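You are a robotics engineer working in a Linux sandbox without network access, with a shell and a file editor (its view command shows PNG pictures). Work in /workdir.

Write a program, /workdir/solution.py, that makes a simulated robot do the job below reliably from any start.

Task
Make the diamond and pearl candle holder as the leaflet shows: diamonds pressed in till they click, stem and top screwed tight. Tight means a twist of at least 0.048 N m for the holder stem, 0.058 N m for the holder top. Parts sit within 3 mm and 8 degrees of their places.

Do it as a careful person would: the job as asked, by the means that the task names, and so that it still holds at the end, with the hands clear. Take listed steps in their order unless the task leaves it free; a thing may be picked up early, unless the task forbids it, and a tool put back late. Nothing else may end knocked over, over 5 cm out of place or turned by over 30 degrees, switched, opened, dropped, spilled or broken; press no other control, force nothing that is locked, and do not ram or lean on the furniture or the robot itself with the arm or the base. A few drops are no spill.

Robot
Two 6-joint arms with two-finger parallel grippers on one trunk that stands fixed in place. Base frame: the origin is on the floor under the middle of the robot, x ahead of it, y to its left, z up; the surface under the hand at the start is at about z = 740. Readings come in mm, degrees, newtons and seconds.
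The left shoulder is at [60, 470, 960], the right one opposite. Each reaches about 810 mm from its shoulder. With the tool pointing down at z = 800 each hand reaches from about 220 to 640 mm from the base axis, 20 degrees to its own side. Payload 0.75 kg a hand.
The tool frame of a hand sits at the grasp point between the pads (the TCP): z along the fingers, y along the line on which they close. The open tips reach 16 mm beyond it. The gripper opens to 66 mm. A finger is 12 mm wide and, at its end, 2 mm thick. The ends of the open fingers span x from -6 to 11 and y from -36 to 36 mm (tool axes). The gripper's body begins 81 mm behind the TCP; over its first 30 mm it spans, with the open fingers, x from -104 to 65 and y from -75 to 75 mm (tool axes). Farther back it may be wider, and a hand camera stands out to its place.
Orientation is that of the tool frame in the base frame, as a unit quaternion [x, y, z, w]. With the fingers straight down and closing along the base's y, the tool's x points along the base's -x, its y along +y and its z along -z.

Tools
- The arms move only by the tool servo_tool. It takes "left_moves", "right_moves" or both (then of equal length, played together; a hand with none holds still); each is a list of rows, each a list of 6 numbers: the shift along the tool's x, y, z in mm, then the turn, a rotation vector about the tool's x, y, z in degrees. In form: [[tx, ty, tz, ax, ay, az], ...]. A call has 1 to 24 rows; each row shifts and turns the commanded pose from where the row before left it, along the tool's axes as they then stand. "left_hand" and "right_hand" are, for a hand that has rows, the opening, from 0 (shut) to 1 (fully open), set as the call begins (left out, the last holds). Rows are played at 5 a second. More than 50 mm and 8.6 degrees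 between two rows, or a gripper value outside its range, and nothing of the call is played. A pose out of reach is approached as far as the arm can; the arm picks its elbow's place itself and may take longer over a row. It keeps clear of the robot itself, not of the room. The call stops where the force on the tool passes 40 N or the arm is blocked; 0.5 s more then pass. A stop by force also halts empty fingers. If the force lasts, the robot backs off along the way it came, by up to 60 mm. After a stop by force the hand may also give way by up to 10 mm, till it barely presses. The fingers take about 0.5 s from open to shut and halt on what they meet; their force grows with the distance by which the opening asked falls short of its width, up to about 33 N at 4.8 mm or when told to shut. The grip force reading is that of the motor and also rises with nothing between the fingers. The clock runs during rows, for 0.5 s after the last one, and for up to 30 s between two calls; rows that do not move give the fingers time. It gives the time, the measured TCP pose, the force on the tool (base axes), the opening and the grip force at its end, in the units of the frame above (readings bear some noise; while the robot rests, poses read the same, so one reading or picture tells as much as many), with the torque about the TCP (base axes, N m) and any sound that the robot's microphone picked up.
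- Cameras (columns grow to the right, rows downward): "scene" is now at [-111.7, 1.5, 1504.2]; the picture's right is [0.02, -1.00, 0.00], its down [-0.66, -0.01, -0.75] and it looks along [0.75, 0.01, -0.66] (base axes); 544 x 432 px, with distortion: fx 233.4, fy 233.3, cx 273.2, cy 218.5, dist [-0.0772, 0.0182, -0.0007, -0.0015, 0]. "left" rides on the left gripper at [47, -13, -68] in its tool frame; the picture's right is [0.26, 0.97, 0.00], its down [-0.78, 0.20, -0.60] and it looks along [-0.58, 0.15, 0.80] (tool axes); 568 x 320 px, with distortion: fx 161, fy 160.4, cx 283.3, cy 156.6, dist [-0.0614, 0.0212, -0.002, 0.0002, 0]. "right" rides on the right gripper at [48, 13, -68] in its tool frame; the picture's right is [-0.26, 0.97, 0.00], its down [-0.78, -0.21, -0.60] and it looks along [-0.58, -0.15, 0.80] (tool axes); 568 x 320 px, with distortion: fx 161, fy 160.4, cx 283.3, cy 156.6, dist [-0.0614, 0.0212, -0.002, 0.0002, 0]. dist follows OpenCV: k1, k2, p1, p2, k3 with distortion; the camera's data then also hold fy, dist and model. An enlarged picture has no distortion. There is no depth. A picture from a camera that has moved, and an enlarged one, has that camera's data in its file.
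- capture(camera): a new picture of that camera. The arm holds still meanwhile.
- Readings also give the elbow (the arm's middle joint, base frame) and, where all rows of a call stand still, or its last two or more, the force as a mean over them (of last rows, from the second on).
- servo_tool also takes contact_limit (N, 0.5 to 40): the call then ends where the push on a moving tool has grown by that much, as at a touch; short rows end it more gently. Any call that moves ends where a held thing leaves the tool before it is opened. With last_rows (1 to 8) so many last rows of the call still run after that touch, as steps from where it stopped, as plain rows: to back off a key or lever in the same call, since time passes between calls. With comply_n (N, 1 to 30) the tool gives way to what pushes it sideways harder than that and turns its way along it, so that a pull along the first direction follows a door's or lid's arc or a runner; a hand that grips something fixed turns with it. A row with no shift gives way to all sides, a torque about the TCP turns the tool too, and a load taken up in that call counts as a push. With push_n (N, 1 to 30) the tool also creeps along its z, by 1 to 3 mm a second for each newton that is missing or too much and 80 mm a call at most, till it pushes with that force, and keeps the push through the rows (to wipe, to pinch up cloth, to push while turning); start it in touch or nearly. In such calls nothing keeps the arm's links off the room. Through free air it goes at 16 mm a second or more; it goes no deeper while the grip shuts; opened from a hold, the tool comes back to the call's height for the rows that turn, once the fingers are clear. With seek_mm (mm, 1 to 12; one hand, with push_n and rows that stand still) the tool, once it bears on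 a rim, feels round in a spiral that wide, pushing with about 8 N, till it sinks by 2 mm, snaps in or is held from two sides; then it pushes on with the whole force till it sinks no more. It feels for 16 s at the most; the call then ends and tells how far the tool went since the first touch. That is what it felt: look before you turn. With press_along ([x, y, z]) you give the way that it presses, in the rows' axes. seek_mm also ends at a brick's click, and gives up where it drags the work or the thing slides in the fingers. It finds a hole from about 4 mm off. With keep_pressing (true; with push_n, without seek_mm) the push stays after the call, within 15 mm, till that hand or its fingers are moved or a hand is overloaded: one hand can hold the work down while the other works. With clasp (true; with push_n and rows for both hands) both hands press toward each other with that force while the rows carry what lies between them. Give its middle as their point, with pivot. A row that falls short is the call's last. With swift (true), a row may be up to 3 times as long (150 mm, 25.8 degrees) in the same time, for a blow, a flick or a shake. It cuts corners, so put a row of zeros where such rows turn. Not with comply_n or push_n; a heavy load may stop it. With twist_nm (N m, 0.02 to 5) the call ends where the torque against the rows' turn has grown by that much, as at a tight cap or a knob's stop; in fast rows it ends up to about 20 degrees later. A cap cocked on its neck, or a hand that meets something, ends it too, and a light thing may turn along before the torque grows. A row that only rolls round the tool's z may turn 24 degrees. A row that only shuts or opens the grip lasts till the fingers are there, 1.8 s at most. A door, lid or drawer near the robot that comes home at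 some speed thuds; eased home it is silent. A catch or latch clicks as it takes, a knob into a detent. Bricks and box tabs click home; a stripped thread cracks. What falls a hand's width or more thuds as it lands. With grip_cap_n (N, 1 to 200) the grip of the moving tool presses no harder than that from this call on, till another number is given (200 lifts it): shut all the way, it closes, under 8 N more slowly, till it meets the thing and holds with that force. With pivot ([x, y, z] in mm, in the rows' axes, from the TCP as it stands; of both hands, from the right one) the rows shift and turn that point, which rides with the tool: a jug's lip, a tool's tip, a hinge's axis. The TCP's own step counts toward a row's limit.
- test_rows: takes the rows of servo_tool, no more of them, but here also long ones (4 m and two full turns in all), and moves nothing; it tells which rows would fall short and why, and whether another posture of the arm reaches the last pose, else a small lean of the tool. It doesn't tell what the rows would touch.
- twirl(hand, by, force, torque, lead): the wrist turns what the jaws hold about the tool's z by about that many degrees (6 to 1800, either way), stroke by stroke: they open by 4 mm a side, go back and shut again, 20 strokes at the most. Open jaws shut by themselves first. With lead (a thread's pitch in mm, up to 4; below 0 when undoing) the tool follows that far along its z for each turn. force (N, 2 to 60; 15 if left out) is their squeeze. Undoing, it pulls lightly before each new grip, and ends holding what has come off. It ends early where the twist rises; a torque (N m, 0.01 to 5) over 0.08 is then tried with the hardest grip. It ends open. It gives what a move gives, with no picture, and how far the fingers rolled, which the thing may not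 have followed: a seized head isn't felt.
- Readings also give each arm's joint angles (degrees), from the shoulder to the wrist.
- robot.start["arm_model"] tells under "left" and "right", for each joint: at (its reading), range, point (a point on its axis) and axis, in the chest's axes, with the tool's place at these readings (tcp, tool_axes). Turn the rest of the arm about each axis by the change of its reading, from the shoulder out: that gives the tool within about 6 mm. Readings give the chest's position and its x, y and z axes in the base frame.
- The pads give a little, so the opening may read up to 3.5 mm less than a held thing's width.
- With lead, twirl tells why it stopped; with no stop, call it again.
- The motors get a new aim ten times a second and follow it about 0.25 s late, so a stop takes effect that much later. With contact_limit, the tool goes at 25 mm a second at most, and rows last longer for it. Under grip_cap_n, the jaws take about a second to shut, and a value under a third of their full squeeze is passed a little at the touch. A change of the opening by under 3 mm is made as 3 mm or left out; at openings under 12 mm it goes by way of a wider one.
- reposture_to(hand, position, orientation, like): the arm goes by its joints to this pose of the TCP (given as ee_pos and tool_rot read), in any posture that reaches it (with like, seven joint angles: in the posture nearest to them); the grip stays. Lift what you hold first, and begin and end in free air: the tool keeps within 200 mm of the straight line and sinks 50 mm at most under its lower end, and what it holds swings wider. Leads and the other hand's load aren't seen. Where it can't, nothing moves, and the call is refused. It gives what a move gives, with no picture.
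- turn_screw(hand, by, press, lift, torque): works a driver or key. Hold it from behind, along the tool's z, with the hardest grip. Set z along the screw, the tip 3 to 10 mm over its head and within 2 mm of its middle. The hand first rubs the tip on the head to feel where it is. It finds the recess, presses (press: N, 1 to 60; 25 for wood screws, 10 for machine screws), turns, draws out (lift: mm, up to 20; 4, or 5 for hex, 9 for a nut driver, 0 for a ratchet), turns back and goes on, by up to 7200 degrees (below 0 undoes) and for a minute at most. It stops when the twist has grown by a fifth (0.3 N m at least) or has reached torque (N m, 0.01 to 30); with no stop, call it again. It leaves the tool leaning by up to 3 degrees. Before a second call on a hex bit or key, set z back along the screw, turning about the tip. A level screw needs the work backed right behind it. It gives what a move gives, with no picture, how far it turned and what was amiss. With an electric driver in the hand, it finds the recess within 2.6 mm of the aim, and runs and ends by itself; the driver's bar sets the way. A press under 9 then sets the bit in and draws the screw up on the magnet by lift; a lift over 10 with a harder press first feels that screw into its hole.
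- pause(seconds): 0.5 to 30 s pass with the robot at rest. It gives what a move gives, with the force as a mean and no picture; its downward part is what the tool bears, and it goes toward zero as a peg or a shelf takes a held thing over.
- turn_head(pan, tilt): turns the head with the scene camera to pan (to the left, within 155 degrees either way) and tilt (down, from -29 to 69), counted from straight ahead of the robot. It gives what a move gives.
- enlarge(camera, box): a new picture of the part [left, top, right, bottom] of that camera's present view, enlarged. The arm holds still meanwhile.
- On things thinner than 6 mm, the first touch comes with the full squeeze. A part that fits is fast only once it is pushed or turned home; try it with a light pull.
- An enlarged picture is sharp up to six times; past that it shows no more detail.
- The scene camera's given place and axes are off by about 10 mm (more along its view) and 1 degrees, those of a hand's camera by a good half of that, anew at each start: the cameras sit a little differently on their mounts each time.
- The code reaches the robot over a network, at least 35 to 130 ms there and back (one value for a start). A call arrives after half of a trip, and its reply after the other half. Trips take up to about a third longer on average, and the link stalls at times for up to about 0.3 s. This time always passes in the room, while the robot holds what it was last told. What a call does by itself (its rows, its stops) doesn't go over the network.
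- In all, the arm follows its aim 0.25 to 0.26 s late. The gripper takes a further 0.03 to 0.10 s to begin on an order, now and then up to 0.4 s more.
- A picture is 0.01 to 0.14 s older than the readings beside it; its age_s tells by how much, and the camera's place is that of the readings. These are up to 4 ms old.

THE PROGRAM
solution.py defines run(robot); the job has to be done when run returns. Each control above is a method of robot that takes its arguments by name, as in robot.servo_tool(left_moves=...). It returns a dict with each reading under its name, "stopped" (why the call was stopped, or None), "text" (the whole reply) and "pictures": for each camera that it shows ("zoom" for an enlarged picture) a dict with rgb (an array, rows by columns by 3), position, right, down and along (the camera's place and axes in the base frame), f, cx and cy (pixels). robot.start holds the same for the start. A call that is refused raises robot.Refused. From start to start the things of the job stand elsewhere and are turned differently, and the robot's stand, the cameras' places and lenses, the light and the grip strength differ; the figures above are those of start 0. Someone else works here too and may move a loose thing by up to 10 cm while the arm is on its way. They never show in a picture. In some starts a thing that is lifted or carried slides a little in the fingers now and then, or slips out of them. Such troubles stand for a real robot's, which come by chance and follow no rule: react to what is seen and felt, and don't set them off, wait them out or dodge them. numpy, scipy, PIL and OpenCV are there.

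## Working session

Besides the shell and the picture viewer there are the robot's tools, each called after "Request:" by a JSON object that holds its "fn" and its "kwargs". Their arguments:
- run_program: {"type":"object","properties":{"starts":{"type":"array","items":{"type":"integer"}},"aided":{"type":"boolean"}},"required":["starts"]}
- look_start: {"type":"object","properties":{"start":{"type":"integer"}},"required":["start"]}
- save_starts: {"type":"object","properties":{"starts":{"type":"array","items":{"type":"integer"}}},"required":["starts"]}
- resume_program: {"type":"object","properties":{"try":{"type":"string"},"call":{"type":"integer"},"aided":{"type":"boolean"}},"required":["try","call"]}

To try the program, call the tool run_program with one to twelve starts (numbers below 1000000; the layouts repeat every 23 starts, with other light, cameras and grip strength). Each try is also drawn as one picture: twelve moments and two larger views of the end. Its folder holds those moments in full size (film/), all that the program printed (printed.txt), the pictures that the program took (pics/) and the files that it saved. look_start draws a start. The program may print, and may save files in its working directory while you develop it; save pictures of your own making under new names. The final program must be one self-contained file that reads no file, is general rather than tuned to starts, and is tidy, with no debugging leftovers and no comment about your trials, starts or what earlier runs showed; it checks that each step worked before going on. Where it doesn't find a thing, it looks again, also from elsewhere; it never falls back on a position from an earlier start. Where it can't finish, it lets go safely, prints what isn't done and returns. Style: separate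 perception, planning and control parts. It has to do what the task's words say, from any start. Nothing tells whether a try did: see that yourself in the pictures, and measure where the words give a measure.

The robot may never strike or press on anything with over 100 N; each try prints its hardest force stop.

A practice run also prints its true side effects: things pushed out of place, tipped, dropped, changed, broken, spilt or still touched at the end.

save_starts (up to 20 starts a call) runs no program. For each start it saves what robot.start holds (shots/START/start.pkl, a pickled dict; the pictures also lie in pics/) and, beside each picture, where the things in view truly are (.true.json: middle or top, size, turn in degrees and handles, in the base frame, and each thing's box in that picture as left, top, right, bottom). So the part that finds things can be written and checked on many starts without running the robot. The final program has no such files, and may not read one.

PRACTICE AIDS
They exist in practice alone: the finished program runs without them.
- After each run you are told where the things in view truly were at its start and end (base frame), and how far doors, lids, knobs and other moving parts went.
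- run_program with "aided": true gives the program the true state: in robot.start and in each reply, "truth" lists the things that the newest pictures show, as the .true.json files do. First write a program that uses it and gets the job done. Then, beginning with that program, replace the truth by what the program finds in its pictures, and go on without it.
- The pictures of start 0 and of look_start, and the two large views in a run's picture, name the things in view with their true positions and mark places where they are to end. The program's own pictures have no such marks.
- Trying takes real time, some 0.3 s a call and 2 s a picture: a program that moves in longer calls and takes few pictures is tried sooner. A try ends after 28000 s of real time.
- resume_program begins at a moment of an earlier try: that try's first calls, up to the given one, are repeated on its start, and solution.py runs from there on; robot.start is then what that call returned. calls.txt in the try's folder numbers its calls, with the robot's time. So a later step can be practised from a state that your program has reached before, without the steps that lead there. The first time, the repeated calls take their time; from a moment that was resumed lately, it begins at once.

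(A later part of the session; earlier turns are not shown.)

```bash
cd /workdir; cat src/45_grasps.py src/50_arm.py src/60_rig.py
```

```text
# ======================================================================================
# Planning: how to take a part, and how to put it down or in
# ======================================================================================

SITE = np.array([335.0, 0.0, TABLE])  # where both hands can work on the holder from straight above
HOVER = 14.0  # how far over the holder a part waits while both are measured


def cheapest(options, extra):
    """The best of some (cost, option) pairs, once a further cost that is slow to find has been added."""
    best = math.inf, None
    for cost, option in sorted(options, key=lambda pair: pair[0]):
        if cost >= best[0]:
            break
        best = min(best, (cost + extra(option), option), key=lambda pair: pair[0])
    return best


def stroke_cost(arm, T, back, gap, solids):
    """What speaks against a tool pose that is reached in a straight line from `back`."""
    q, before = posture(arm.kinematics, T), posture(arm.kinematics, shifted(T, back), 590)
    if q is None or before is None or np.abs(q - before).max() > 45:
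        return math.inf
    spheres = hand_spheres(arm.side, round(gap))
    room = math.inf
    for share in (0, 0.15, 0.4, 1):
        room = min(room, clearance(spheres, shifted(T, back * share), solids))
        if room < -0.5:
            return math.inf
    awkward = max(arm.kinematics.stretch(T) - 545, 0) + max(32 - q[4], 0) + max(20 - arm.kinematics.margin(q), 0)
    return 6 * max(3 - room, 0) ** 2 + 0.4 * awkward + 0.03 * effort(q, arm.read_joints)


def carrying_poses(held, position, tilt):
    """Tool poses, all round, that have a held part at some place with its axis tilted by that much."""
    axis = heading(0, tilt)
    R = turn_onto(held.axis, axis)
    if tilt > 0:
        R = max((rotation(axis * roll) @ R for roll in range(0, 360, 3)), key=lambda R: -R[2, 2])
    turned = [rotation(Z * azimuth) @ R for azimuth in range(0, 360, 10)]
    return [pose(R, position - R @ held.position) for R in turned]


def release_gap(kind):
    return min(kind.width + (8 if kind.ball else 11), OPENING)


def plan_mount(arm, held, seats, scene, gap=None):
    """The cost, and the seat and tool pose, of the best way to bring a held part to one of some seats."""
    options = []
    for seat in seats:
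        place = transform(scene.foot.T, seat.position)
        nearness = 0.15 * (600 - np.linalg.norm(place - arm.kinematics.shoulder) + 100)
        options += [(nearness, (seat, T)) for T in carrying_poses(held, place + Z * seat.proud, 0)]
    solids, gap = scene.solids(), release_gap(held.kind) if gap is None else gap
    return cheapest(options, lambda o: stroke_cost(arm, o[1], Z * (o[0].entry + HOVER), gap, solids))


def free_spots(arm, scene, without=()):
    """Some free places on the table at which a hand can lean every way."""
    spots = box(range(300, 490, 30), arm.sign * np.arange(110, 530, 30), (TABLE + 10,))
    room = np.min([solid.distance(spots) for solid in scene.solids(without)], axis=0)
    reach = np.linalg.norm((spots - arm.kinematics.shoulder)[:, :2], axis=1)
    crowded = np.maximum(170 - np.linalg.norm(spots - scene.foot.position, axis=1), 0)
    cost = 3 * np.maximum(75 - room, 0) + np.abs(reach - 410) + crowded + 1000 * (room < 40)
    return [spots[k] * [1, 1, 0] + Z * TABLE for k in np.argsort(cost)[:3]]


def plan_set_down(arm, held, rest, spots, solids):
    """The cost and tool pose of the best way to leave a held part on the table in one of its rests."""
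    kind, options = held.kind, []
    for miss in (0, 8, -8, 16) if kind.ball else (0, 6):
        tilt = abs(rest + miss)
        for rank, spot in enumerate(spots):
            poses = carrying_poses(held, spot + Z * (kind.height(tilt) + 0.8), tilt)
            lean = angle_between(poses[0][:3, 2], -Z)
            if clearance(hand_spheres(arm.side, round(release_gap(kind))), poses[0], []) > 0.5:
                options += [(1.5 * abs(miss) + 6 * rank + max(lean - 30, 0), T) for T in poses]

    def extra(T):
        cost = stroke_cost(arm, T, Z * 35, release_gap(kind), solids)
        if rest and cost < math.inf:
            part = held.moved(T)
            across = unit(np.cross(Z, part.axis))
            z = rotation(across * 40) @ -Z
            again = pose(np.c_[np.cross(-across, z), -across, z], part.position - 10 * z)
            cost += min(stroke_cost(arm, again, Z * 35, kind.width + 10, solids), 60)
        return cost

    return cheapest(options, extra)


def plan_rest(arm, held, spots, solids):
    """The cost and tool pose of the set-down that leaves a held part nearest to upright."""
    for rank, rest in enumerate(held.kind.rests):
        cost, T = plan_set_down(arm, held, rest, spots, solids)
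        if T is not None:
            return 150 * (rank + 1) + cost / 2, T
    return math.inf, None


def plan_site(arm, held, scene):
    """The cost and tool pose of the best way to stand the foot where the work is done."""
    solids = scene.solids([scene.foot])
    sites = SITE + box(range(-30, 16, 15), range(-30, 31, 10), (0,))
    room = np.min([solid.distance(sites + Z * 8) for solid in solids], axis=0) - 50
    far = np.hypot(sites[:, 0] - arm.kinematics.shoulder[0], np.abs(sites[:, 1]) + abs(arm.kinematics.shoulder[1]))
    site = sites[np.argmax(2 * np.minimum(room, 25) - np.maximum(far - 548, 0) - 0.2 * np.linalg.norm(sites - SITE, axis=1))]
    options = [(0.0, T) for T in carrying_poses(held, site + Z * 0.6, 0)]
    return cheapest(options, lambda T: stroke_cost(arm, T, Z * 35, release_gap(FOOT), solids))


def mountable(held):
    """Whether a part lies in the fingers so that it can be mounted as it is."""
    return angle_between(held.axis, -Z) <= held.kind.slant + 4 and abs(held.axis[1]) < 0.3


def upright_in_hand(held):
    """The same part, with its axis turned toward the wrist if either end will do."""
    flip = held.kind.two_ended and held.axis[2] > 0
    return Part(held.kind, held.T @ pose(rotation(X * 180))) if flip else held


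@dataclass
class Grasp:
    tool: np.ndarray
    back: np.ndarray  # from there to where the approach begins
    held: Part  # in the tool's frame
    gap: float


def grasp_options(part):
    """Pairs of a cost and a grasp: the fingers close square to the axis, or on a ball in any direction."""
    kind = part.kind
    level = unit(np.cross(Z, part.axis) + 1e-9 * X)
    closings = [(0, rotation(part.axis * turn) @ level) for turn in range(0, 360, 10)]
    if kind.ball:
        closings += [(40, y) for y in map(heading, range(0, 360, 15)) if abs(y @ part.axis) > 0.25]
    top = part.outline()[:, 2].max()
    for oblique, y in closings:
        down = unit(y * y[2] - Z)
        for pitch in (0, 8, 15, 20, 25, 30, 35, 39, 42, 45, 48) if abs(y[2]) < 0.45 else ():
            for z in {0: [down]}.get(pitch, [rotation(y * way * pitch) @ down for way in (1, -1)]):
                R = np.c_[np.cross(y, z), y, z]
                for rank, (height, depth) in enumerate(kind.grips):
                    T = pose(R, transform(part.T, Z * height) - R @ [PAD_MIDDLE, 0, depth])
                    back = -down * max(top - T[2, 3] + TIP + 10, 30)
                    cost = oblique + 40 * abs(y[2]) + 0.1 * pitch + 0.7 * max(pitch - 30, 0) + 5 * rank
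                    for narrow, margin in enumerate((14, 8)):
                        held = upright_in_hand(part.moved(inverse(T)))
                        yield cost + 8 * narrow, Grasp(T, back, held, min(kind.width + margin, OPENING))


def plan_grasp(arm, part, scene):
    """The cost of the best grasp, counting what has to follow it, and that grasp."""
    kind, others, own = part.kind, scene.solids([part]), part.solids()
    spots, known = free_spots(arm, scene, [part])[:1], {}

    def sequel(held):
        if kind is FOOT:
            return plan_site(arm, held, scene)[0]
        if mountable(held) and angle_between(held.axis, -Z) <= kind.slant:
            cost = plan_mount(arm, held, scene.free_seats(kind)[:2], scene)[0]
            if cost < math.inf:
                return cost / 4
        return plan_rest(arm, held, spots, others)[0]

    def least(held):
        """What follows costs at least this. A diamond's peg is in sight where it points toward the camera."""
        slant = angle_between(held.axis, -Z)
        if kind is FOOT or slant <= kind.slant:
            return 0.0, 0.6 * angle_between(held.axis, -heading(0, 20) if kind is DIAMOND else -Z)
        return 150.0 * (1 + sum(slant > rest + 66 for rest in kind.rests)), 0.0

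    def extra(grasp):
        cost = stroke_cost(arm, grasp.tool, grasp.back, grasp.gap, others + own)
        if cost == math.inf or clearance(hand_spheres(arm.side, round(kind.width + 2)), grasp.tool, own) < -1.5:
            return math.inf
        key = tuple(np.rint(np.r_[grasp.held.axis * 25, grasp.held.position]))
        if key not in known:
            known[key] = sequel(grasp.held)
        return cost + max(known[key] - least(grasp.held)[0], 0)

    return cheapest([(cost + sum(least(grasp.held)), grasp) for cost, grasp in grasp_options(part)], extra)


def settled(held):
    """How a part lies once the fingers have shut on it: between them, and square to them."""
    pads = np.array([PAD_MIDDLE, 0, 9])
    grip = held.position + held.axis * ((pads - held.position) @ held.axis) * (not held.kind.ball)
    turn = turn_onto(held.axis, unit(held.axis * [1, 0, 1])) if abs(held.axis[1]) < 0.25 else np.eye(3)
    return held.moved(pose(turn, grip * [1, 0, 1] - turn @ grip))


# ======================================================================================
# Control: the arms and cameras
# ======================================================================================

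STILL = [0.0] * 6


class Arm:
    """One arm, commanded in true poses: it makes up for its joints' offsets, sag and friction."""

    # How far a joint trails its command, in degrees: with its weight (per N m) and against its travel.
    SAG = np.array([0.0, 0.136, 0.11, 0.6, 0.6, 0.0])
    DRAG = np.array([0.15, 0.17, 0.33, 0.16, 0.18, 0.2])
    DRAG_PER_LOAD = np.array([0.0, 0.077, 0.0, 0.0, 0.0, 0.0])
    GIVE = np.array([0.4, 0.2, 0.17, 0.9, 0.9, 0.0])  # degrees for each N m of a push
    SLACK = np.array([0.06, 0.06, 0.1, 0.15, 0.15, 0.4])  # errors that are not worth a move

    def __init__(self, robot, side, calibration):
        self.robot, self.side, self.calibration = robot, side, calibration
        self.sign = 1 if side == "left" else -1
        self.kinematics = calibration.kinematics[side]
        # What the joints need beyond that model, backward and forward: on the whole, and just here.
        self.trim, self.local = np.zeros((2, 6)), np.zeros((2, 6))
        self.held, self.heard, self.lens = None, "", robot.start["pictures"][side]
        self.take(robot.start)
        self.command = self.order = None

    def take(self, reply):
        """Takes over the readings of a reply."""
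        name = self.side + "_"
        self.read_pose = read_pose(reply, self.side)
        self.read_joints = np.array(reply[name + "joint angles"])[Kinematics.JOINTS]
        self.gap = reply[name + "finger_gap"]
        self.heard += str(reply.get("heard", ""))
        return reply

    @property
    def pose(self):
        return self.calibration.true_pose(self.side, self.read_pose, self.read_joints)

    @property
    def joints(self):
        rough = self.read_joints + self.calibration.joint_errors(self.side, self.read_joints)
        fine = self.kinematics.solve(self.pose, rough)
        return fine if fine is not None and np.abs(fine - rough).max() < 0.5 else rough

    def lead(self, q, way):
        """How far the command has to lie beyond q for the joints to come to rest there, travelling that way."""
        loads = self.kinematics.loads(q)
        learned = ((self.trim + self.local) * [(1 - way) / 2, (1 + way) / 2]).sum(0)
        return way * (self.DRAG + self.DRAG_PER_LOAD * np.abs(loads)) - self.SAG * loads + learned

    def rows_for(self, order):
        """Rows that command some true joint angles."""
        self.order = order
        return self.rows_to(self.kinematics.forward(order - self.calibration.joint_errors(self.side, order)))

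    def rows_to(self, target):
        """Rows that take the commanded pose to `target`, rounded as the robot rounds them."""
        step = difference(target, self.command)
        rows = []
        for left in range(math.ceil(max(np.linalg.norm(step[3:]) / 48, np.linalg.norm(step[:3]) / 8.2, 1)), 0, -1):
            move = inverse(self.command) @ blend(self.command, target, 1 / left)
            row = np.round(np.r_[move[:3, 3], rotation_vector(move[:3, :3])], 1)
            self.command = self.command @ pose(rotation(row[3:]), row[:3])
            rows.append(row.tolist())
        return rows

    def play(self, rows, gap=None, **options):
        """Plays rows, in as many calls as it takes, until one is stopped."""
        if gap is not None:
            options[self.side + "_hand"] = float(np.clip(gap / OPENING, 0, 1))
        for i in range(0, len(rows), 24):
            reply = self.take(self.robot.servo_tool(**{self.side + "_moves": rows[i:i + 24]}, **options))
            if reply["stopped"]:
                self.command = None
                break
        return reply

    def follow(self, path, gap=None, rest=0, learn=True, **options):
        """Goes through joint angles, one row each, and learns how far the joints trailed."""
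        if self.command is None:
            self.synchronise()
        start = self.joints
        path = np.array([start] + list(path))
        moving = np.abs(path - start).max(0) > self.SLACK
        before, rows, way = self.order, [], np.sign(path[-1] - start)
        self.local *= np.exp(-np.abs(path[-1] - start) / 6)
        for last, q in zip(path, path[1:]):
            way = np.where(np.abs(q - last) > 0.08, np.sign(q - last), way)
            rows += self.rows_for(np.where(moving, q + self.lead(q, way), before))
        reply = self.play(rows + [STILL] * rest or [STILL], gap, **options)
        if learn and len(path) > 1 and not reply["stopped"]:
            slow = moving & (np.abs(path[-1] - path[-2]) < 0.8)
            error = np.clip(path[-1] - self.joints, -0.5, 0.5) * [slow & (way < 0), slow & (way > 0)]
            self.local = np.clip(self.local + error, -0.6, 0.6)
            lasting = 0.2 * self.local * (error != 0) * (np.abs(path[-1] - start) > 0.5)
            self.trim, self.local = self.trim + lasting, self.local - lasting
        return reply

    def line(self, target, step):
        """Joint angles along the straight way to a pose, `step` mm apart, as far as it is in reach."""
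        start, q, path = self.pose, self.joints, []
        move = difference(target, start)
        count = math.ceil(max(np.linalg.norm(move[3:]) / step, np.linalg.norm(move[:3]) / min(step, 6), 1))
        for k in range(1, count + 1):
            q = self.kinematics.solve(blend(start, target, k / count), q)
            if q is None:
                break
            path.append(q)
        return path

    def move(self, target, step=4.0, **options):
        return self.follow(self.line(target, step), **{"rest": 1, **options})

    def descend(self, target, **options):
        """Comes onto a pose in a straight line, slowly at the end."""
        way = self.pose[:3, 3] - target[:3, 3]
        if np.linalg.norm(way) > 13:
            reply = self.move(shifted(target, unit(way) * 7), 7.0)
            if reply["stopped"]:
                return reply
        return self.move(target, 3.0, **options)

    def turn_about(self, point, angle, step, **options):
        """Rolls the tool about a line along its z axis, keeping up whatever push it has."""
        start, q, rows = self.pose @ pose(position=point), self.joints, []
        ahead = self.order - q
        for part in np.linspace(0, angle, math.ceil(abs(angle) / step) + 1)[1:]:
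            q = self.kinematics.solve(start @ pose(rotation(Z * part)) @ pose(position=-point), q)
            rows += self.rows_for(q + ahead)
        return self.play(rows, **options)

    def press(self, force, point=(0, 0, 0), rows=6, rest=2, **options):
        """Leans straight down with a point of the tool, harder by about that many newtons."""
        if self.command is None:
            self.synchronise()
        before = self.order
        extra = self.GIVE * self.kinematics.torques(self.joints, -Z * force, transform(self.pose, point))
        ramp = [row for k in range(1, rows + 1) for row in self.rows_for(before + extra * k / rows)]
        return self.play(ramp + [STILL] * rest, **options)

    def synchronise(self):
        """Commands the pose at which the arm stands, after a call that has changed the command by itself."""
        q = self.joints
        self.order = q + self.lead(q, np.zeros(6))
        self.command = self.kinematics.forward(self.order - self.calibration.joint_errors(self.side, q))
        self.take(self.robot.reposture_to(
            hand=self.side, position=self.command[:3, 3].tolist(),
            orientation=Rotation.from_matrix(self.command[:3, :3]).as_quat().tolist()))

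    def set_gap(self, gap, rows=4, **options):
        return self.play([STILL] * rows, gap, **options)

    def view(self, picture):
        return self.calibration.place(View(picture, self.side, self.read_pose[:3, 3], self.read_joints, self.gap))

    def zoom(self, points):
        """An enlarged picture that holds some points."""
        whole = self.view(self.lens)
        whole.T = self.pose @ self.calibration.mount(self.side)
        return self.view(self.robot.enlarge(camera=self.side, box=zoom_box(whole, points))["pictures"]["zoom"])


def zoom_box(view, points):
    """The box of a whole picture, of the same proportions, to enlarge so as to see some points."""
    pixels = view.project(points)
    low, high, size = pixels.min(0), pixels.max(0), np.array([view.width, view.height], float)
    extent = size * np.clip(((high - low) / size).max(), 1 / 6.5, 0.6)
    corner = np.clip((low + high - extent) / 2, 0, size - extent)
    return [int(round(c)) for c in (*corner, *(corner + extent))]


# ======================================================================================
# Control: getting about and looking
# ======================================================================================


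class Trouble(Exception):
    """A step did not go as planned and may be tried afresh."""


def check(reply, doing):
    if reply["stopped"]:
        raise Trouble(f"{doing}: {reply['stopped']}")


class Rig:
    """Both arms and all cameras, with what is known about them and about the table."""

    def __init__(self, robot):
        self.robot = robot
        self.calibration = Calibration(robot.start)
        self.arms = [Arm(robot, side, self.calibration) for side in SIDES]
        self.scene = Scene({}, [ROBOT_PLATE])

    def arms_for(self, point):
        return sorted(self.arms, key=lambda arm: np.linalg.norm(point - arm.kinematics.shoulder))

    def go(self, arm, q, gap=None, solids=None):
        """Takes an arm to a posture, keeping the hand and what it holds away from things."""
        if q is None:
            raise Trouble(f"a pose is out of the {arm.side} arm's reach")
        spheres = hand_spheres(arm.side, round(max(arm.gap, gap or 0)))
        spheres = spheres if arm.held is None else np.vstack([spheres, arm.held.spheres()])
        route = plan_route(arm.kinematics, arm.joints, q, spheres, solids or self.scene.solids())
        check(arm.follow(route, gap, rest=1), f"moving the {arm.side} arm")

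    def park(self, arm, solids=None):
        q = posture(arm.kinematics, pose(DOWNWARD, (290, 470 * arm.sign, 990)))
        if effort(q, arm.joints) > 8:
            self.go(arm, q, None if arm.held else OPENING, solids)

    def use(self, arm):
        """Gets the other arm out of this one's way."""
        for other in self.arms:
            if other is not arm:
                self.park(other)
        return arm

    def overview(self):
        """A picture of the whole table."""
        for arm in self.arms:
            self.park(arm)
        whole = self.calibration.place(View(self.robot.capture(camera="scene")["pictures"]["scene"], "scene"))
        replies = [self.robot.enlarge(camera="scene", box=zoom_box(whole, tile)) for tile in TILES]
        return overhead(whole, [self.calibration.place(View(r["pictures"]["zoom"], "scene")) for r in replies])

    def survey(self):
        """Finds the foot and the loose parts anew."""
        scene = self.scene
        search = Search(self.overview(), scene)
        if scene.foot is not None:
            fit = measure_holder(search.view, scene, span=8)
            trace("holder", round(fit.support, 2), fit.T[:3, 3] - scene.foot.position)
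        if scene.foot is None or fit.support < 0.3:
            share, foot = search.best(FOOT)
            trace("foot", round(share, 2), foot and foot.position)
            if foot is None:
                raise Trouble("the foot is not in sight")
            scene.foot = Part(FOOT, flat_pose(*foot.position[:2], azimuth_of(foot.T[:3, 0])))
        scene.loose, scene.pegs = search.loose_parts(), search.pegs()

    def look_at(self, arm, points, slopes, distance=110.0):
        """Close views of some points, one at each of some angles from the vertical and all well apart."""
        middle, views, directions = (points.min(0) + points.max(0)) / 2, [], []
        distance += np.linalg.norm(points - middle, axis=1).max() * 0.8
        for slope in slopes:
            now = arm.joints

            def cost(q, direction):
                apart = min((angle_between(direction, other) for other in directions), default=45)
                return 0.1 * effort(q, now) + abs(angle_between(direction, -Z) - slope) + 2 * max(45 - apart, 0)

            found = next(viewpoints(arm, middle, distance, self.scene.solids(), cost), None)
            if found is None:
                raise Trouble(f"the {arm.side} hand cannot get a close view")
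            self.go(arm, found[0], OPENING)
            views.append(arm.zoom(points))
            directions.append(found[1])
        return views

    def calibrate(self):
        """Finds the errors of all cameras and joints from pictures of the fingers and the two stands."""
        self.robot.turn_head(pan=0, tilt=48)
        view, scene = self.overview(), self.scene
        scene.walls = [ROBOT_PLATE, *filter(None, [find_leaflet(view)])]
        fits = find_stands(view)
        if len(fits) < len(STANDS):
            raise Trouble("a stand is not in sight")
        seen = {stand: inverse(view.T) @ fit.T for stand, fit in fits.items()}
        marks = {stand: self.calibration.add_landmark(fit.T) for stand, fit in fits.items()}
        for stand, mark in marks.items():
            self.calibration.add(view, mark, fit_shape([view], stand.shape, view.T @ seen[stand], LOOSE, (2, 1.5)))
        stem = rod(85, 0, 100).moved(self.calibration.landmark(marks[DIAMOND_STAND]))
        solids = scene.walls + [Solid(pose(position=(620, 0, TABLE)), (340, 700, 68)), stem]
        for arm in self.arms:
            self.sight_fingers(arm, view, solids)
            nearest = min(STANDS, key=lambda stand: np.linalg.norm(fits[stand].T[:3, 3] - arm.kinematics.shoulder))
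            self.sight_stand(arm, nearest, marks[nearest], solids)
            self.park(arm, solids)
        scene.stands = {stand: self.calibration.landmark(mark) for stand, mark in marks.items()}
        trace("residuals", [round(float(np.linalg.norm(self.calibration.residual(s))), 1) for s in self.calibration.sightings])

    def sight_fingers(self, arm, table, solids):
        """Looks at the hand's own fingertips where bare table lies behind them."""
        def upper_part(view, points):
            return transform(inverse(view.hand), points)[:, 2] < -15

        tips, eye = box((-8, 3, 14), (-50, -40, -28, 28, 40, 50), (-10, 5, 22)), self.calibration.mount(arm.side)[:3, 3]
        light = cv2.erode(np.minimum(table.gray / np.median(table.gray), 1), disc(12))

        def darkness(T):
            camera, rays = transform(T, eye), (tips - eye) @ T[:3, :3].T
            return -sample(light, table.project(camera + rays * (TABLE - camera[2]) / rays[:, 2:])[None]).mean()

        poses = [pose(rotation(Z * yaw) @ DOWNWARD, (x, y * arm.sign, 862))
                 for x in (300, 350, 400) for y in range(150, 500, 60) for yaw in range(0, 360, 30)]
        fits = []
        for T in sorted(poses, key=darkness):
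            q = posture(arm.kinematics, T)
            if q is None or clearance(hand_spheres(arm.side, OPENING), T, solids) < 20:
                continue
            self.go(arm, q, OPENING, solids)
            view = arm.zoom(transform(arm.pose, box((0,), (-52, 52), (-15, 30))))
            shape = Shape(finger_ends(view.gap), contrast=1, spacing=0.6)
            fit = locate(view, shape, view.hand, self.calibration.doubt(view, None), 0.5, upper_part)
            fit = fit_shape([view], shape, fit.T, LOOSE, (0.6, 0.5), upper_part)
            trace("fingers", arm.side, round(fit.support, 2), fit.count, difference(fit.T, view.hand))
            fits.append((fit.support * (np.linalg.norm(difference(fit.T, view.hand)[:3]) < 4.5), fit, view))
            if fits[-1][0] > 0.78 or len(fits) == 4:
                break
        support, fit, view = max(fits, key=lambda entry: entry[0], default=(0, None, None))
        if support < 0.55:
            raise Trouble(f"the {arm.side} hand's fingers were not made out")
        self.calibration.add(view, None, fit)

    def sight_stand(self, arm, stand, mark, solids, wanted=7):
        """Looks at a stand from postures that differ as much as they can."""
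        options = [q for distance in (280, 200) for q, direction in viewpoints(
            arm, self.calibration.landmark(mark)[:3, 3], distance, solids, lambda q, _: effort(q, arm.read_joints),
            22.0, SIGHT_LINES[:1]) if direction[2] < -0.6]
        tried, good = [], 0
        while options and good < wanted and len(tried) < 2 * wanted:
            tried.append(max(options, key=lambda q: min((effort(q, other) for other in tried), default=0)))
            self.go(arm, tried[-1], OPENING, solids)
            T = self.calibration.landmark(mark)
            view = arm.zoom(transform(T, stand.shape.solids[0] * (1.2 if good else 1.6)))
            fit = locate(view, stand.shape, T, self.calibration.doubt(view, mark), 1.5)
            fit = fit_shape([view], stand.shape, fit.T, LOOSE, (2, 1.5))
            trace("stand", arm.side, round(fit.support, 2), fit.count, difference(fit.T, T))
            if fit.support > 0.62 and fit.count > 80:
                self.calibration.add(view, mark, fit)
                good += 1
        if good < 4:
            raise Trouble(f"the {arm.side} hand's camera did not make out the {stand.name}")
```

```bash
cd /workdir; cat dev/yb.sh dev/devlib.py dev/lib.py dev/e21.py dev/data.py dev/tile.py
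```

```text
#!/bin/bash
# build an experiment on top of src (without the task's run), no Ex helpers
cd /workdir; cat $(ls src/*.py | grep -v 90_) dev/devlib.py "$@" > solution.py; python3 -m py_compile solution.py
import pickle as _pickle, time as _time
np.set_printoptions(precision=2,suppress=True,linewidth=200)
DOWN=np.diag([-1.,1,-1])
def ori(yaw=0,pitch=0,roll=0): return rotation([0,0,yaw])@DOWN@rotation([0,pitch,0])@rotation([roll,0,0])
_out=None
def P(*a):
    global _out
    if _out is None: _out=open('o.txt','w')
    print(*a,file=_out,flush=True)
def trace(*a): P(*a)
def _strip(r):
    r=dict(r); r['pictures']={k:{a:b for a,b in p.items() if a!='rgb'} for k,p in (r.get('pictures') or {}).items()}; return r
class Logged:
    def __init__(s,robot):
        s._r=robot; s.start=robot.start; s.Refused=robot.Refused; s._f=open('log.pks','wb'); s.n=0; s.last=robot.start; s.truth=robot.start.get('truth'); s.time=0
        _pickle.dump(('start',{},_strip(robot.start)),s._f)
    def __getattr__(s,name):
        def call(**kw):
            s.n+=1
            try: r=getattr(s._r,name)(**kw)
            except s.Refused as e:
                _pickle.dump((name,kw,str(e)),s._f); s._f.flush(); raise
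            _pickle.dump((name,kw,_strip(r)),s._f); s._f.flush(); s.last=r; s.time=r.get('time',s.time)
            if r.get('truth') is not None: s.truth=r['truth']
            return r
        return call
# offline access to the sources
import glob,json,pickle,sys,os,time
exec(''.join(open(f).read() for f in sorted(glob.glob('/workdir/src/*.py'))),globals())
np.set_printoptions(precision=2,suppress=True,linewidth=200)
def trace(*a): pass
def picture(png):
    d=json.load(open(png[:-4]+'.json')); d['rgb']=cv2.imread(png)[...,::-1].copy(); return d
def old_views(run,h):
    L=pickle.load(open(f'/workdir/runs/{run}/log.pkl','rb')); out=[]; last={}
    fs=sorted(glob.glob(f'/workdir/runs/{run}/pics/*.png')); fs=[f for f in fs if '/000_' not in f]; i=0
    for n,kw,r,c in L:
        if 'left_ee_pos' in r: last=r
        if n in('capture','enlarge'):
            f=fs[i]; i+=1
            if kw['camera']==h: out.append(View(picture(f),h,np.array(last[h+'_ee_pos']),np.array(last[h+'_joint angles'])[Kinematics.JOINTS],last[h+'_finger_gap']))
    st=dict(L[0][2]); st['pictures']={k:picture(f'/workdir/runs/{run}/pics/000_{k}.png') for k in('left','right','scene')}
    return st,out
def draw(view,items,scale=1):
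    im=cv2.resize(view.rgb[...,::-1],None,fx=scale,fy=scale,interpolation=cv2.INTER_CUBIC)
    for px,c in items:
        for u in px:
            if np.all(np.abs(u)<1e4): cv2.circle(im,tuple(np.rint(((u+.5)*scale-.5)*16).astype(int)),10,c,-1,cv2.LINE_AA,4)
    return im
def sheet(ims,cols,out='/tmp/t.png',labels=None):
    h=max(i.shape[0] for i in ims); w=max(i.shape[1] for i in ims); S=np.zeros((h*-(-len(ims)//cols),w*cols,3),np.uint8)
    for k,i in enumerate(ims):
        y,x=k//cols*h,k%cols*w; S[y:y+i.shape[0],x:x+i.shape[1]]=i
        if labels: cv2.putText(S,str(labels[k]),(x+2,y+12),0,.42,(0,255,255),1,cv2.LINE_AA)
    cv2.imwrite(out,S)
def load_log(run):
    out=[]; f=open(f'/workdir/runs/{run}/log.pks','rb')
    while 1:
        try: out.append(pickle.load(f))
        except EOFError: return out
def full_log(run):
    L=load_log(run); fs=[f for f in sorted(glob.glob(f'/workdir/runs/{run}/pics/*.png'),key=lambda f:int(os.path.basename(f).split('_')[0])) if '/000_' not in f]; k=0
    for i,(n,kw,r) in enumerate(L):
        if isinstance(r,str): continue
        for c,p in r['pictures'].items():
            if i==0: p['file']=f'/workdir/runs/{run}/pics/000_{c}.png'
            elif k<len(fs): p['file']=fs[k]; k+=1
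    return L
def with_rgb(r):
    r=dict(r); r['pictures']={k:dict(p,rgb=cv2.imread(p['file'])[...,::-1].copy()) for k,p in r['pictures'].items()}; return r
def run_views(run):
    L=full_log(run); st=with_rgb(L[0][2]); last=st; out=[]
    for i,(n,kw,r) in enumerate(L):
        if isinstance(r,str): continue
        if 'left_ee_pos' in r: last=r
        if n in('capture','enlarge'):
            h=kw['camera']; p=list(with_rgb(r)['pictures'].values())[0]
            v=View(p,h) if h=='scene' else View(p,h,np.array(last[h+'_ee_pos']),np.array(last[h+'_joint angles'])[Kinematics.JOINTS],last[h+'_finger_gap'])
            v.i=i; v.zoomed=n=='enlarge'; v.truth=r.get('truth'); v.file=p['file']; out.append(v)
    return st,out
from scipy.optimize import least_squares
DS=Shape([box((-84.65,84.65),(-79.65,79.65),(0,15))],contrast=1,spacing=4); PS=Shape([box((-99.6,99.6),(-99.6,99.6),(0,12))],contrast=1,spacing=4)
def calibrated(run):
    st,vs=run_views(run); C=Calibration(st); tr=[v for v in vs if v.camera=='scene'][0].truth+st['truth']; mk={}
    for h,n,S in(('left','diamond stand',DS),('right','pearl stand',PS)):
        t=[t for t in tr if t['name']==n][0]; m=mk[h]=C.add_landmark(flat_pose(*t['centre'][:2],t['yaw']+90),(.3,.3,.3))
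        for v in vs:
            if v.camera==h and not v.zoomed:
                C.place(v); D=C.doubt(v,m); T=C.landmark(m); sd=np.sqrt(np.trace(D[3:,3:]))
                f=fit_shape([v],S,T,D*9,[r for r in(40,25,15,8,4) if r<5*sd]+[3,2,1.5]); f=fit_shape([v],S,f.T,(5,5,5,20,20,20),(2,1.5))
                if f.support>.45 and f.count>50: C.add(v,m,f)
    for v in vs: C.place(v)
    return C,vs,tr,mk
def score(v,S,T,hidden=None):
    c=visible_contour(v,S,T,hidden)
    return np.log1p(edge_strength(v,c.pixels[None],c.normals[None],c.contrast[None])/2).sum(),len(c)
def tune(make,p,items,doubt,rounds=3,span=1.,reaches=(1.5,1,.6,.5),hidden=None,fixed=()):
    # items: [views,T]
    p=dict(p)
    for it in range(rounds):
        S=make(**p)
        for i in items: f=fit_shape(i[0],S,i[1],doubt,reaches,hidden); i[1]=f.T; i[2:]=[f.support]
        for k in p:
            if k in fixed: continue
            g=np.linspace(-span,span,11); sc=[]
            for d in g:
                S=make(**{**p,k:p[k]+d}); a=np.sum([score(v,S,i[1],hidden) for i in items for v in i[0]],0); sc.append(a[0]/a[1])
            p[k]=round(p[k]+g[np.argmax(sc)],2)
        span*=.55; print(p,round(max(sc),3),'support',np.mean([i[2] for i in items]).round(2),flush=True)
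    return p
def state_views(run,pkl):
    # views of a run, placed with the calibration saved in a state file
    d=pickle.load(open('/workdir/runs/'+pkl,'rb')); L=load_log(run)
    st=dict(L[0][2]); st['arm_model']=d['model']; st['pictures']={k:dict(p,rgb=np.zeros((432,544,3) if k=='scene' else (320,568,3),np.uint8)) for k,p in d['pics'].items()}
    C=Calibration(st); C.mounts=d['mounts']
    for k,v in d['cal'].items():
        if k in C.unknowns: C.unknowns[k].value=v
    fs=[f for f in sorted(glob.glob(f'/workdir/runs/{run}/pics/*.png'),key=lambda f:int(os.path.basename(f).split('_')[0]))]
    n=sum(1 for a,kw,r in L[1:] if not isinstance(r,str) and r['pictures']); fs=fs[-n:]; out=[]; last=st; k=0
    for i,(a,kw,r) in enumerate(L):
        if isinstance(r,str) or i==0: continue
        if 'left_ee_pos' in r: last=r
        if r['pictures']:
            f=fs[k]; k+=1; h=kw['camera']; p=dict(list(r['pictures'].values())[0],rgb=cv2.imread(f)[...,::-1].copy())
            v=View(p,h) if h=='scene' else View(p,h,np.array(last[h+'_ee_pos']),np.array(last[h+'_joint angles'])[Kinematics.JOINTS],last[h+'_finger_gap'])
            v.i=i; v.zoomed=a=='enlarge'; v.truth=r.get('truth'); v.file=f; v.n=int(os.path.basename(f).split('_')[0]); out.append(C.place(v))
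    return C,out
def run(robot):
    r=Logged(robot); g=Rig(r); solids=[ROBOT_PLATE]; t0=_time.process_time()
    for a in g.arms: g.park(a,solids)
    v=g.overview(); truth=r.truth; lf=find_leaflet(v); P('leaflet',lf and (lf[0][:3,3],azimuth_of(lf[0][:3,0]),lf[1]))
    if lf: solids.append(Solid(lf[0]@pose(position=(100,0,0)),(100,lf[1],300)))
    g.calibrate(v,solids); r.capture(camera='scene'); truth=r.truth; C=g.calibration
    for k,u in C.unknowns.items(): P(k,u.value)
    P('res',[round(float(np.linalg.norm(C.residual(s))),1) for s in C.sightings],'cpu',_time.process_time()-t0,'t',r.time)
    P([(t['name'],t['centre'],t['yaw']) for t in truth if 'stand' in t['name']])
    _pickle.dump(dict(cal={k:u.value for k,u in C.unknowns.items()},mounts=C.mounts,model=r.start['arm_model'],pics=_strip(r.start)['pictures'],truth=truth,marks={s.name:g.stand_pose(s) for s in STANDS}),open('c.pkl','wb'))
    g.overview()
    for s in STANDS: solids.append(Solid(shifted(g.stand_pose(s),Z*s.half[2]),s.half))
    parts=[t for t in truth if 'stand' not in t['name'] and 'leaflet' not in t['name']]
    for t in parts: z=np.array(t['size'])/2; solids.append(Solid(pose(position=t['centre']),(z[0],z[0],z[2]),True,3))
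    out=[]
    for a in g.arms:
        for t in parts:
            c=np.array(t['centre'])
            if (c[1]>0)!=(a.sign>0): continue
            rad=max(t['size'])/2; seen=[]; d=110+rad
            for k in range(3):
                now=a.joints
                cost=(lambda q,u:effort(q,now)*.1+angle_between(u,-Z)) if k==0 else (lambda q,u:effort(q,now)*.1+abs(angle_between(u,-Z)-38)+2*max(0,45-min(angle_between(u,w) for w in seen))+(0 if k<2 else -.3*angle_between(u,seen[1])))
                o=next(viewpoints(a,c,d,solids,cost),None)
                if o is None: P('no view',t['name']); break
                g.go(a,o[0],solids,66); seen.append(o[1]); a.zoom(c+box(*[(-rad-6,rad+6)]*3)*.8); out.append((r.n,t))
        g.park(a,solids)
    _pickle.dump(out,open('items.pkl','wb')); P('cpu',_time.process_time()-t0)
exec(open('/workdir/dev/lib.py').read())
def closeups(starts=(0,8,13,12,18,11)):
    out=[]
    for s in starts:
        C,vs=state_views(f'028_start{s}',f'028_start{s}/c.pkl'); by={v.i:v for v in vs}
        items=pickle.load(open(f'/workdir/runs/028_start{s}/items.pkl','rb')); groups={}
        for n,t in items: groups.setdefault((t['name'],tuple(t['centre'])),[t,[]])[1].append(by[n])
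        out+=[(s,t,v) for t,v in groups.values()]
    return out
def square(v,c,r,size=220):
    p=v.project(np.array(c,float)); k=v.scale(np.array(c,float))*r*2/size
    M=np.array([[k,0,p[0]-k*size/2],[0,k,p[1]-k*size/2]])
    return cv2.warpAffine(v.rgb[...,::-1],M,(size,size),flags=cv2.INTER_CUBIC|cv2.WARP_INVERSE_MAP)
def mosaics():
    out=[]
    for run in sorted(glob.glob('/workdir/runs/027_*'))+sorted(glob.glob('/workdir/runs/028_*')):
        run=os.path.basename(run); st,vs=run_views(run); vs=[v for v in vs if v.camera=='scene']
        k=[i for i,v in enumerate(vs) if not v.zoomed][0]; m=overhead(vs[k],vs[k+1:k+9]); m.truth=vs[k].truth; m.run=run; out.append(m)
    return out
import sys,cv2,numpy as np
# usage: tile.py out cols scale files...
out,cols,sc=sys.argv[1],int(sys.argv[2]),float(sys.argv[3])
fs=sys.argv[4:]
ims=[cv2.imread(f) for f in fs]
ims=[cv2.resize(i,None,fx=sc,fy=sc,interpolation=cv2.INTER_AREA if sc<1 else cv2.INTER_CUBIC) for i in ims]
H=max(i.shape[0] for i in ims);W=max(i.shape[1] for i in ims)
rows=(len(ims)+cols-1)//cols
o=np.zeros((rows*H,cols*W,3),np.uint8)
for k,(i,f) in enumerate(zip(ims,fs)):
    cv2.putText(i,f.split('/')[-1][:-4],(3,12),0,0.4,(0,255,255),1)
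    o[k//cols*H:k//cols*H+i.shape[0],k%cols*W:k%cols*W+i.shape[1]]=i
cv2.imwrite(out,o)
```

View /workdir/start0/pics/000_scene.png

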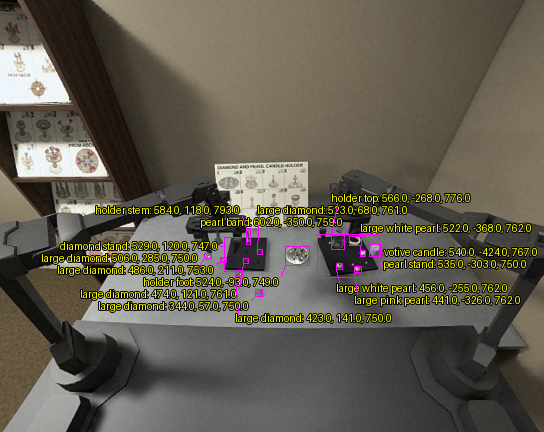

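```bash
cd /workdir; head -c 5000 /tmp/all.txt; echo; wc /tmp/all.txt; cat shots/0/pics/*scene.true.json | head -c 1200
```

```text
== start 0 [319.9, 149.8, 1018.6] [375.5, -181.5, 1010.8] [0.9, 41.4] [0.1, 0.1, 960.0] [-1.1170e+02  1.5000e+00  1.5042e+03] 233.4 161.0 161.0 (320, 568, 3)
   holder foot        [524, -93, 749] [100, 100, 18] 24 0 [740, 758]
   large white pearl  [456, -255, 762] [22, 23, 21] -80 0 [752, 773]
   large pink pearl   [441, -326, 762] [22, 23, 21] 176 0 [752, 773]
   large white pearl  [522, -368, 762] [22, 23, 21] -18 0 [752, 773]
   pearl band         [602, -350, 759] [57, 57, 14] -80 0 [752, 765]
   votive candle      [540, -424, 767] [36, 36, 55] 127 0 [740, 795]
   large diamond      [506, 285, 750] [21, 22, 27] -106 90 [740, 761]
   large diamond      [474, 121, 761] [21, 22, 27] -91 0 [748, 775]
   large diamond      [344, 57, 750] [21, 22, 27] -37 90 [740, 761]
   large diamond      [486, 211, 753] [21, 22, 27] 117 114 [734, 772]
   large diamond      [423, 141, 750] [21, 22, 27] -111 90 [740, 761]
   large diamond      [523, 68, 761] [21, 22, 27] -91 0 [748, 775]
   holder stem        [584, 118, 793] [18, 18, 89] -91 0 [748, 837]
   holder top         [566, -268, 776] [52, 52, 48] -34 0 [752, 800]
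   pearl stand        [535, -303, 750] [200, 200, 20] -80 0 [740, 760]
   diamond stand      [529, 120, 747] [160, 170, 15] -91 0 [740, 755]
== start 1 [333.1, 118.3, 1048.5] [329.0, -126.7, 1047.8] [-19.7, 43.9] [-0.2, -0.1, 960.0] [-119.3  -31.3 1500.2] 255.2 161.0 161.0 (320, 568, 3)
   holder foot        [555, -149, 749] [100, 100, 18] 65 0 [740, 758]
   large white pearl  [465, -290, 762] [22, 23, 21] -90 0 [752, 773]
   large pink pearl   [465, -350, 762] [22, 23, 21] -90 0 [752, 773]
   large white pearl  [557, -350, 762] [22, 23, 21] 107 0 [752, 773]
   pearl band         [582, -436, 759] [57, 57, 14] 28 0 [752, 765]
   votive candle      [462, -491, 767] [36, 36, 55] 34 0 [740, 795]
   large diamond      [508, 174, 750] [21, 22, 27] 160 90 [740, 761]
   large diamond      [409, -15, 750] [21, 22, 27] 147 90 [736, 765]
   large diamond      [465, 18, 761] [21, 22, 27] -90 0 [748, 775]
   large diamond      [556, 243, 750] [21, 22, 27] 74 90 [740, 761]
   large diamond      [515, 70, 761] [21, 22, 27] -90 0 [748, 775]
   large diamond      [531, -36, 749] [21, 22, 27] -131 63 [729, 768]
   holder stem        [575, 70, 793] [18, 18, 89] -90 0 [748, 837]
   holder top         [541, -286, 776] [52, 52, 48] 99 0 [752, 800]
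   diamond stand      [520, 70, 747] [160, 170, 15] -90 0 [740, 755]
   pearl stand        [535, -350, 750] [200, 200, 20] -90 0 [740, 760]
== start 2 [342.8, 238.5, 1063.7] [338.6, -95.3, 971.4] [0.1, 55.7] [-0.0, 0.1, 960.2] [-1.2710e+02  2.0000e-01  1.4822e+03] 291.3 161.0 161.0 (320, 568, 3)
   holder foot        [556, -10, 749] [100, 100, 18] 133 0 [740, 758]
   large white pearl  [495, -126, 751] [22, 23, 21] 15 67 [732, 770]
   large pink pearl   [600, -304, 762] [22, 23, 21] 150 0 [752, 773]
   large white pearl  [443, -329, 762] [22, 23, 21] -2 0 [752, 773]
   pearl band         [531, -312, 759] [57, 57, 14] 88 0 [752, 765]
   votive candle      [510, -379, 767] [36, 36, 55] -112 0 [740, 795]
   large diamond      [518, 331, 750] [21, 22, 27] 153 90 [740, 761]
   large diamond      [465, 170, 761] [21, 22, 27] -90 0 [748, 775]
   large diamond      [465, 118, 761] [21, 22, 27] -90 0 [748, 775]
   large diamond      [533, 278, 750] [21, 22, 27] -50 90 [740, 761]
   large diamond      [382, 137, 750] [21, 22, 27] 90 90 [740, 761]
   large diamond      [515, 118, 761] [21, 22, 27] -90 0 [748, 775]
   holder stem        [575, 170, 793] [18, 18, 89] -90 0 [748, 837]
   holder top         [593, -195, 776] [52, 52, 48] -90 0 [752, 800]
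   pearl stand        [535, -250, 750] [200, 200, 20] -90 0 [740, 760]
   diamond stand      [520, 170, 747] [160, 170, 15] -90 0 [740, 755]
== start 3 [373.3, 240.0, 1044.2] [333.5, -113.9, 984.9] [-4.3, 47.2] [-0.0, -0.0, 959.9] [-117.5   -6.8 1494.9] 253.2 161.0 161.0 (320, 568, 3)
   holder foot        [469, -4, 749] [100, 100, 18] -172 0 [740, 758]
   large white pearl  [493, -123, 762] [22, 23, 21] -108 0 [752, 773]
   large pink pearl   [587, -206, 762] [22, 23, 21] -138 0 [752, 773]
   large white pearl  [483, -356, 750] [22, 23, 21] 44 0 [740, 761]
   pearl band         [584, -313, 755] [57, 57, 14] 134 17 [737, 773]
   votive candle      [506, -267, 779] [36, 36, 55] 104 0 [752, 807]
   large diamond      [599, 356, 749] [21, 22, 27] -87 63 [733, 764]
   large diamond      [465, 220, 761] [21, 22, 27] -90 0 [748, 775]
   large diamond      [465, 168, 761] [21, 22, 27] -90 0 [748, 775]
   large diamond      [457, 335, 749] [21, 22, 27] 53 63 [731, 767]
   large diamond      [626, 168, 753] [21, 22, 27] -34 180 [740, 767]
   large diamond      [515, 168, 761] [21, 22, 27] -90 0 [748, 775]
   holder stem        [575, 220, 793] [18, 18, 89] -90 0 [748, 837]
   holder top         [520, 107, 764] [52, 52, 48] -113 0 [740, 788]
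   pearl stand        [535, -203, 750] [200, 200, 20] -85 0 [740, 760]
   diamond stand      [520, 220, 747] [160, 170, 15]
  335  4301 24638 /tmp/all.txt
{"time_s": 0.0, "things": [{"name": "holder foot", "centre": [524.0, -93.0, 749.0], "size": [100.0, 100.0, 18.0], "yaw": 24.0, "tilt": 0, "foot_top_z": [740.0, 758.0], "box": [285, 246, 309, 265]}, {"name": "large white pearl", "centre": [456.0, -255.0, 762.0], "size": [22.0, 23.0, 21.0], "yaw": -80.0, "tilt": 0, "foot_top_z": [752.0, 773.0], "box": [336, 263, 342, 269]}, {"name": "large pink pearl", "centre": [441.0, -326.0, 762.0], "size": [22.0, 23.0, 21.0], "yaw": 176.0, "tilt": 0, "foot_top_z": [752.0, 773.0], "box": [354, 266, 361, 272]}, {"name": "large white pearl", "centre": [522.0, -368.0, 762.0], "size": [22.0, 23.0, 21.0], "yaw": -18.0, "tilt": 0, "foot_top_z": [752.0, 773.0], "box": [360, 250, 365, 256]}, {"name": "pearl band", "centre": [602.0, -350.0, 759.0], "size": [57.0, 57.0, 14.0], "yaw": -80.0, "tilt": 0, "foot_top_z": [752.0, 765.0], "box": [349, 236, 361, 245]}, {"name": "votive candle", "centre": [540.0, -424.0, 767.0], "size": [36.0, 36.0, 55.0], "yaw": 127.0, "tilt": 0, "foot_top_z": [740.0, 795.0], "box": [369, 244, 380, 256]}, {"name": "large diamond", "centre": [506.0, 285.0, 750.0], "size": [21.0, 22.0, 27.0], "yaw": -106.0, "tilt": 90, "foot_top_z": [
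```

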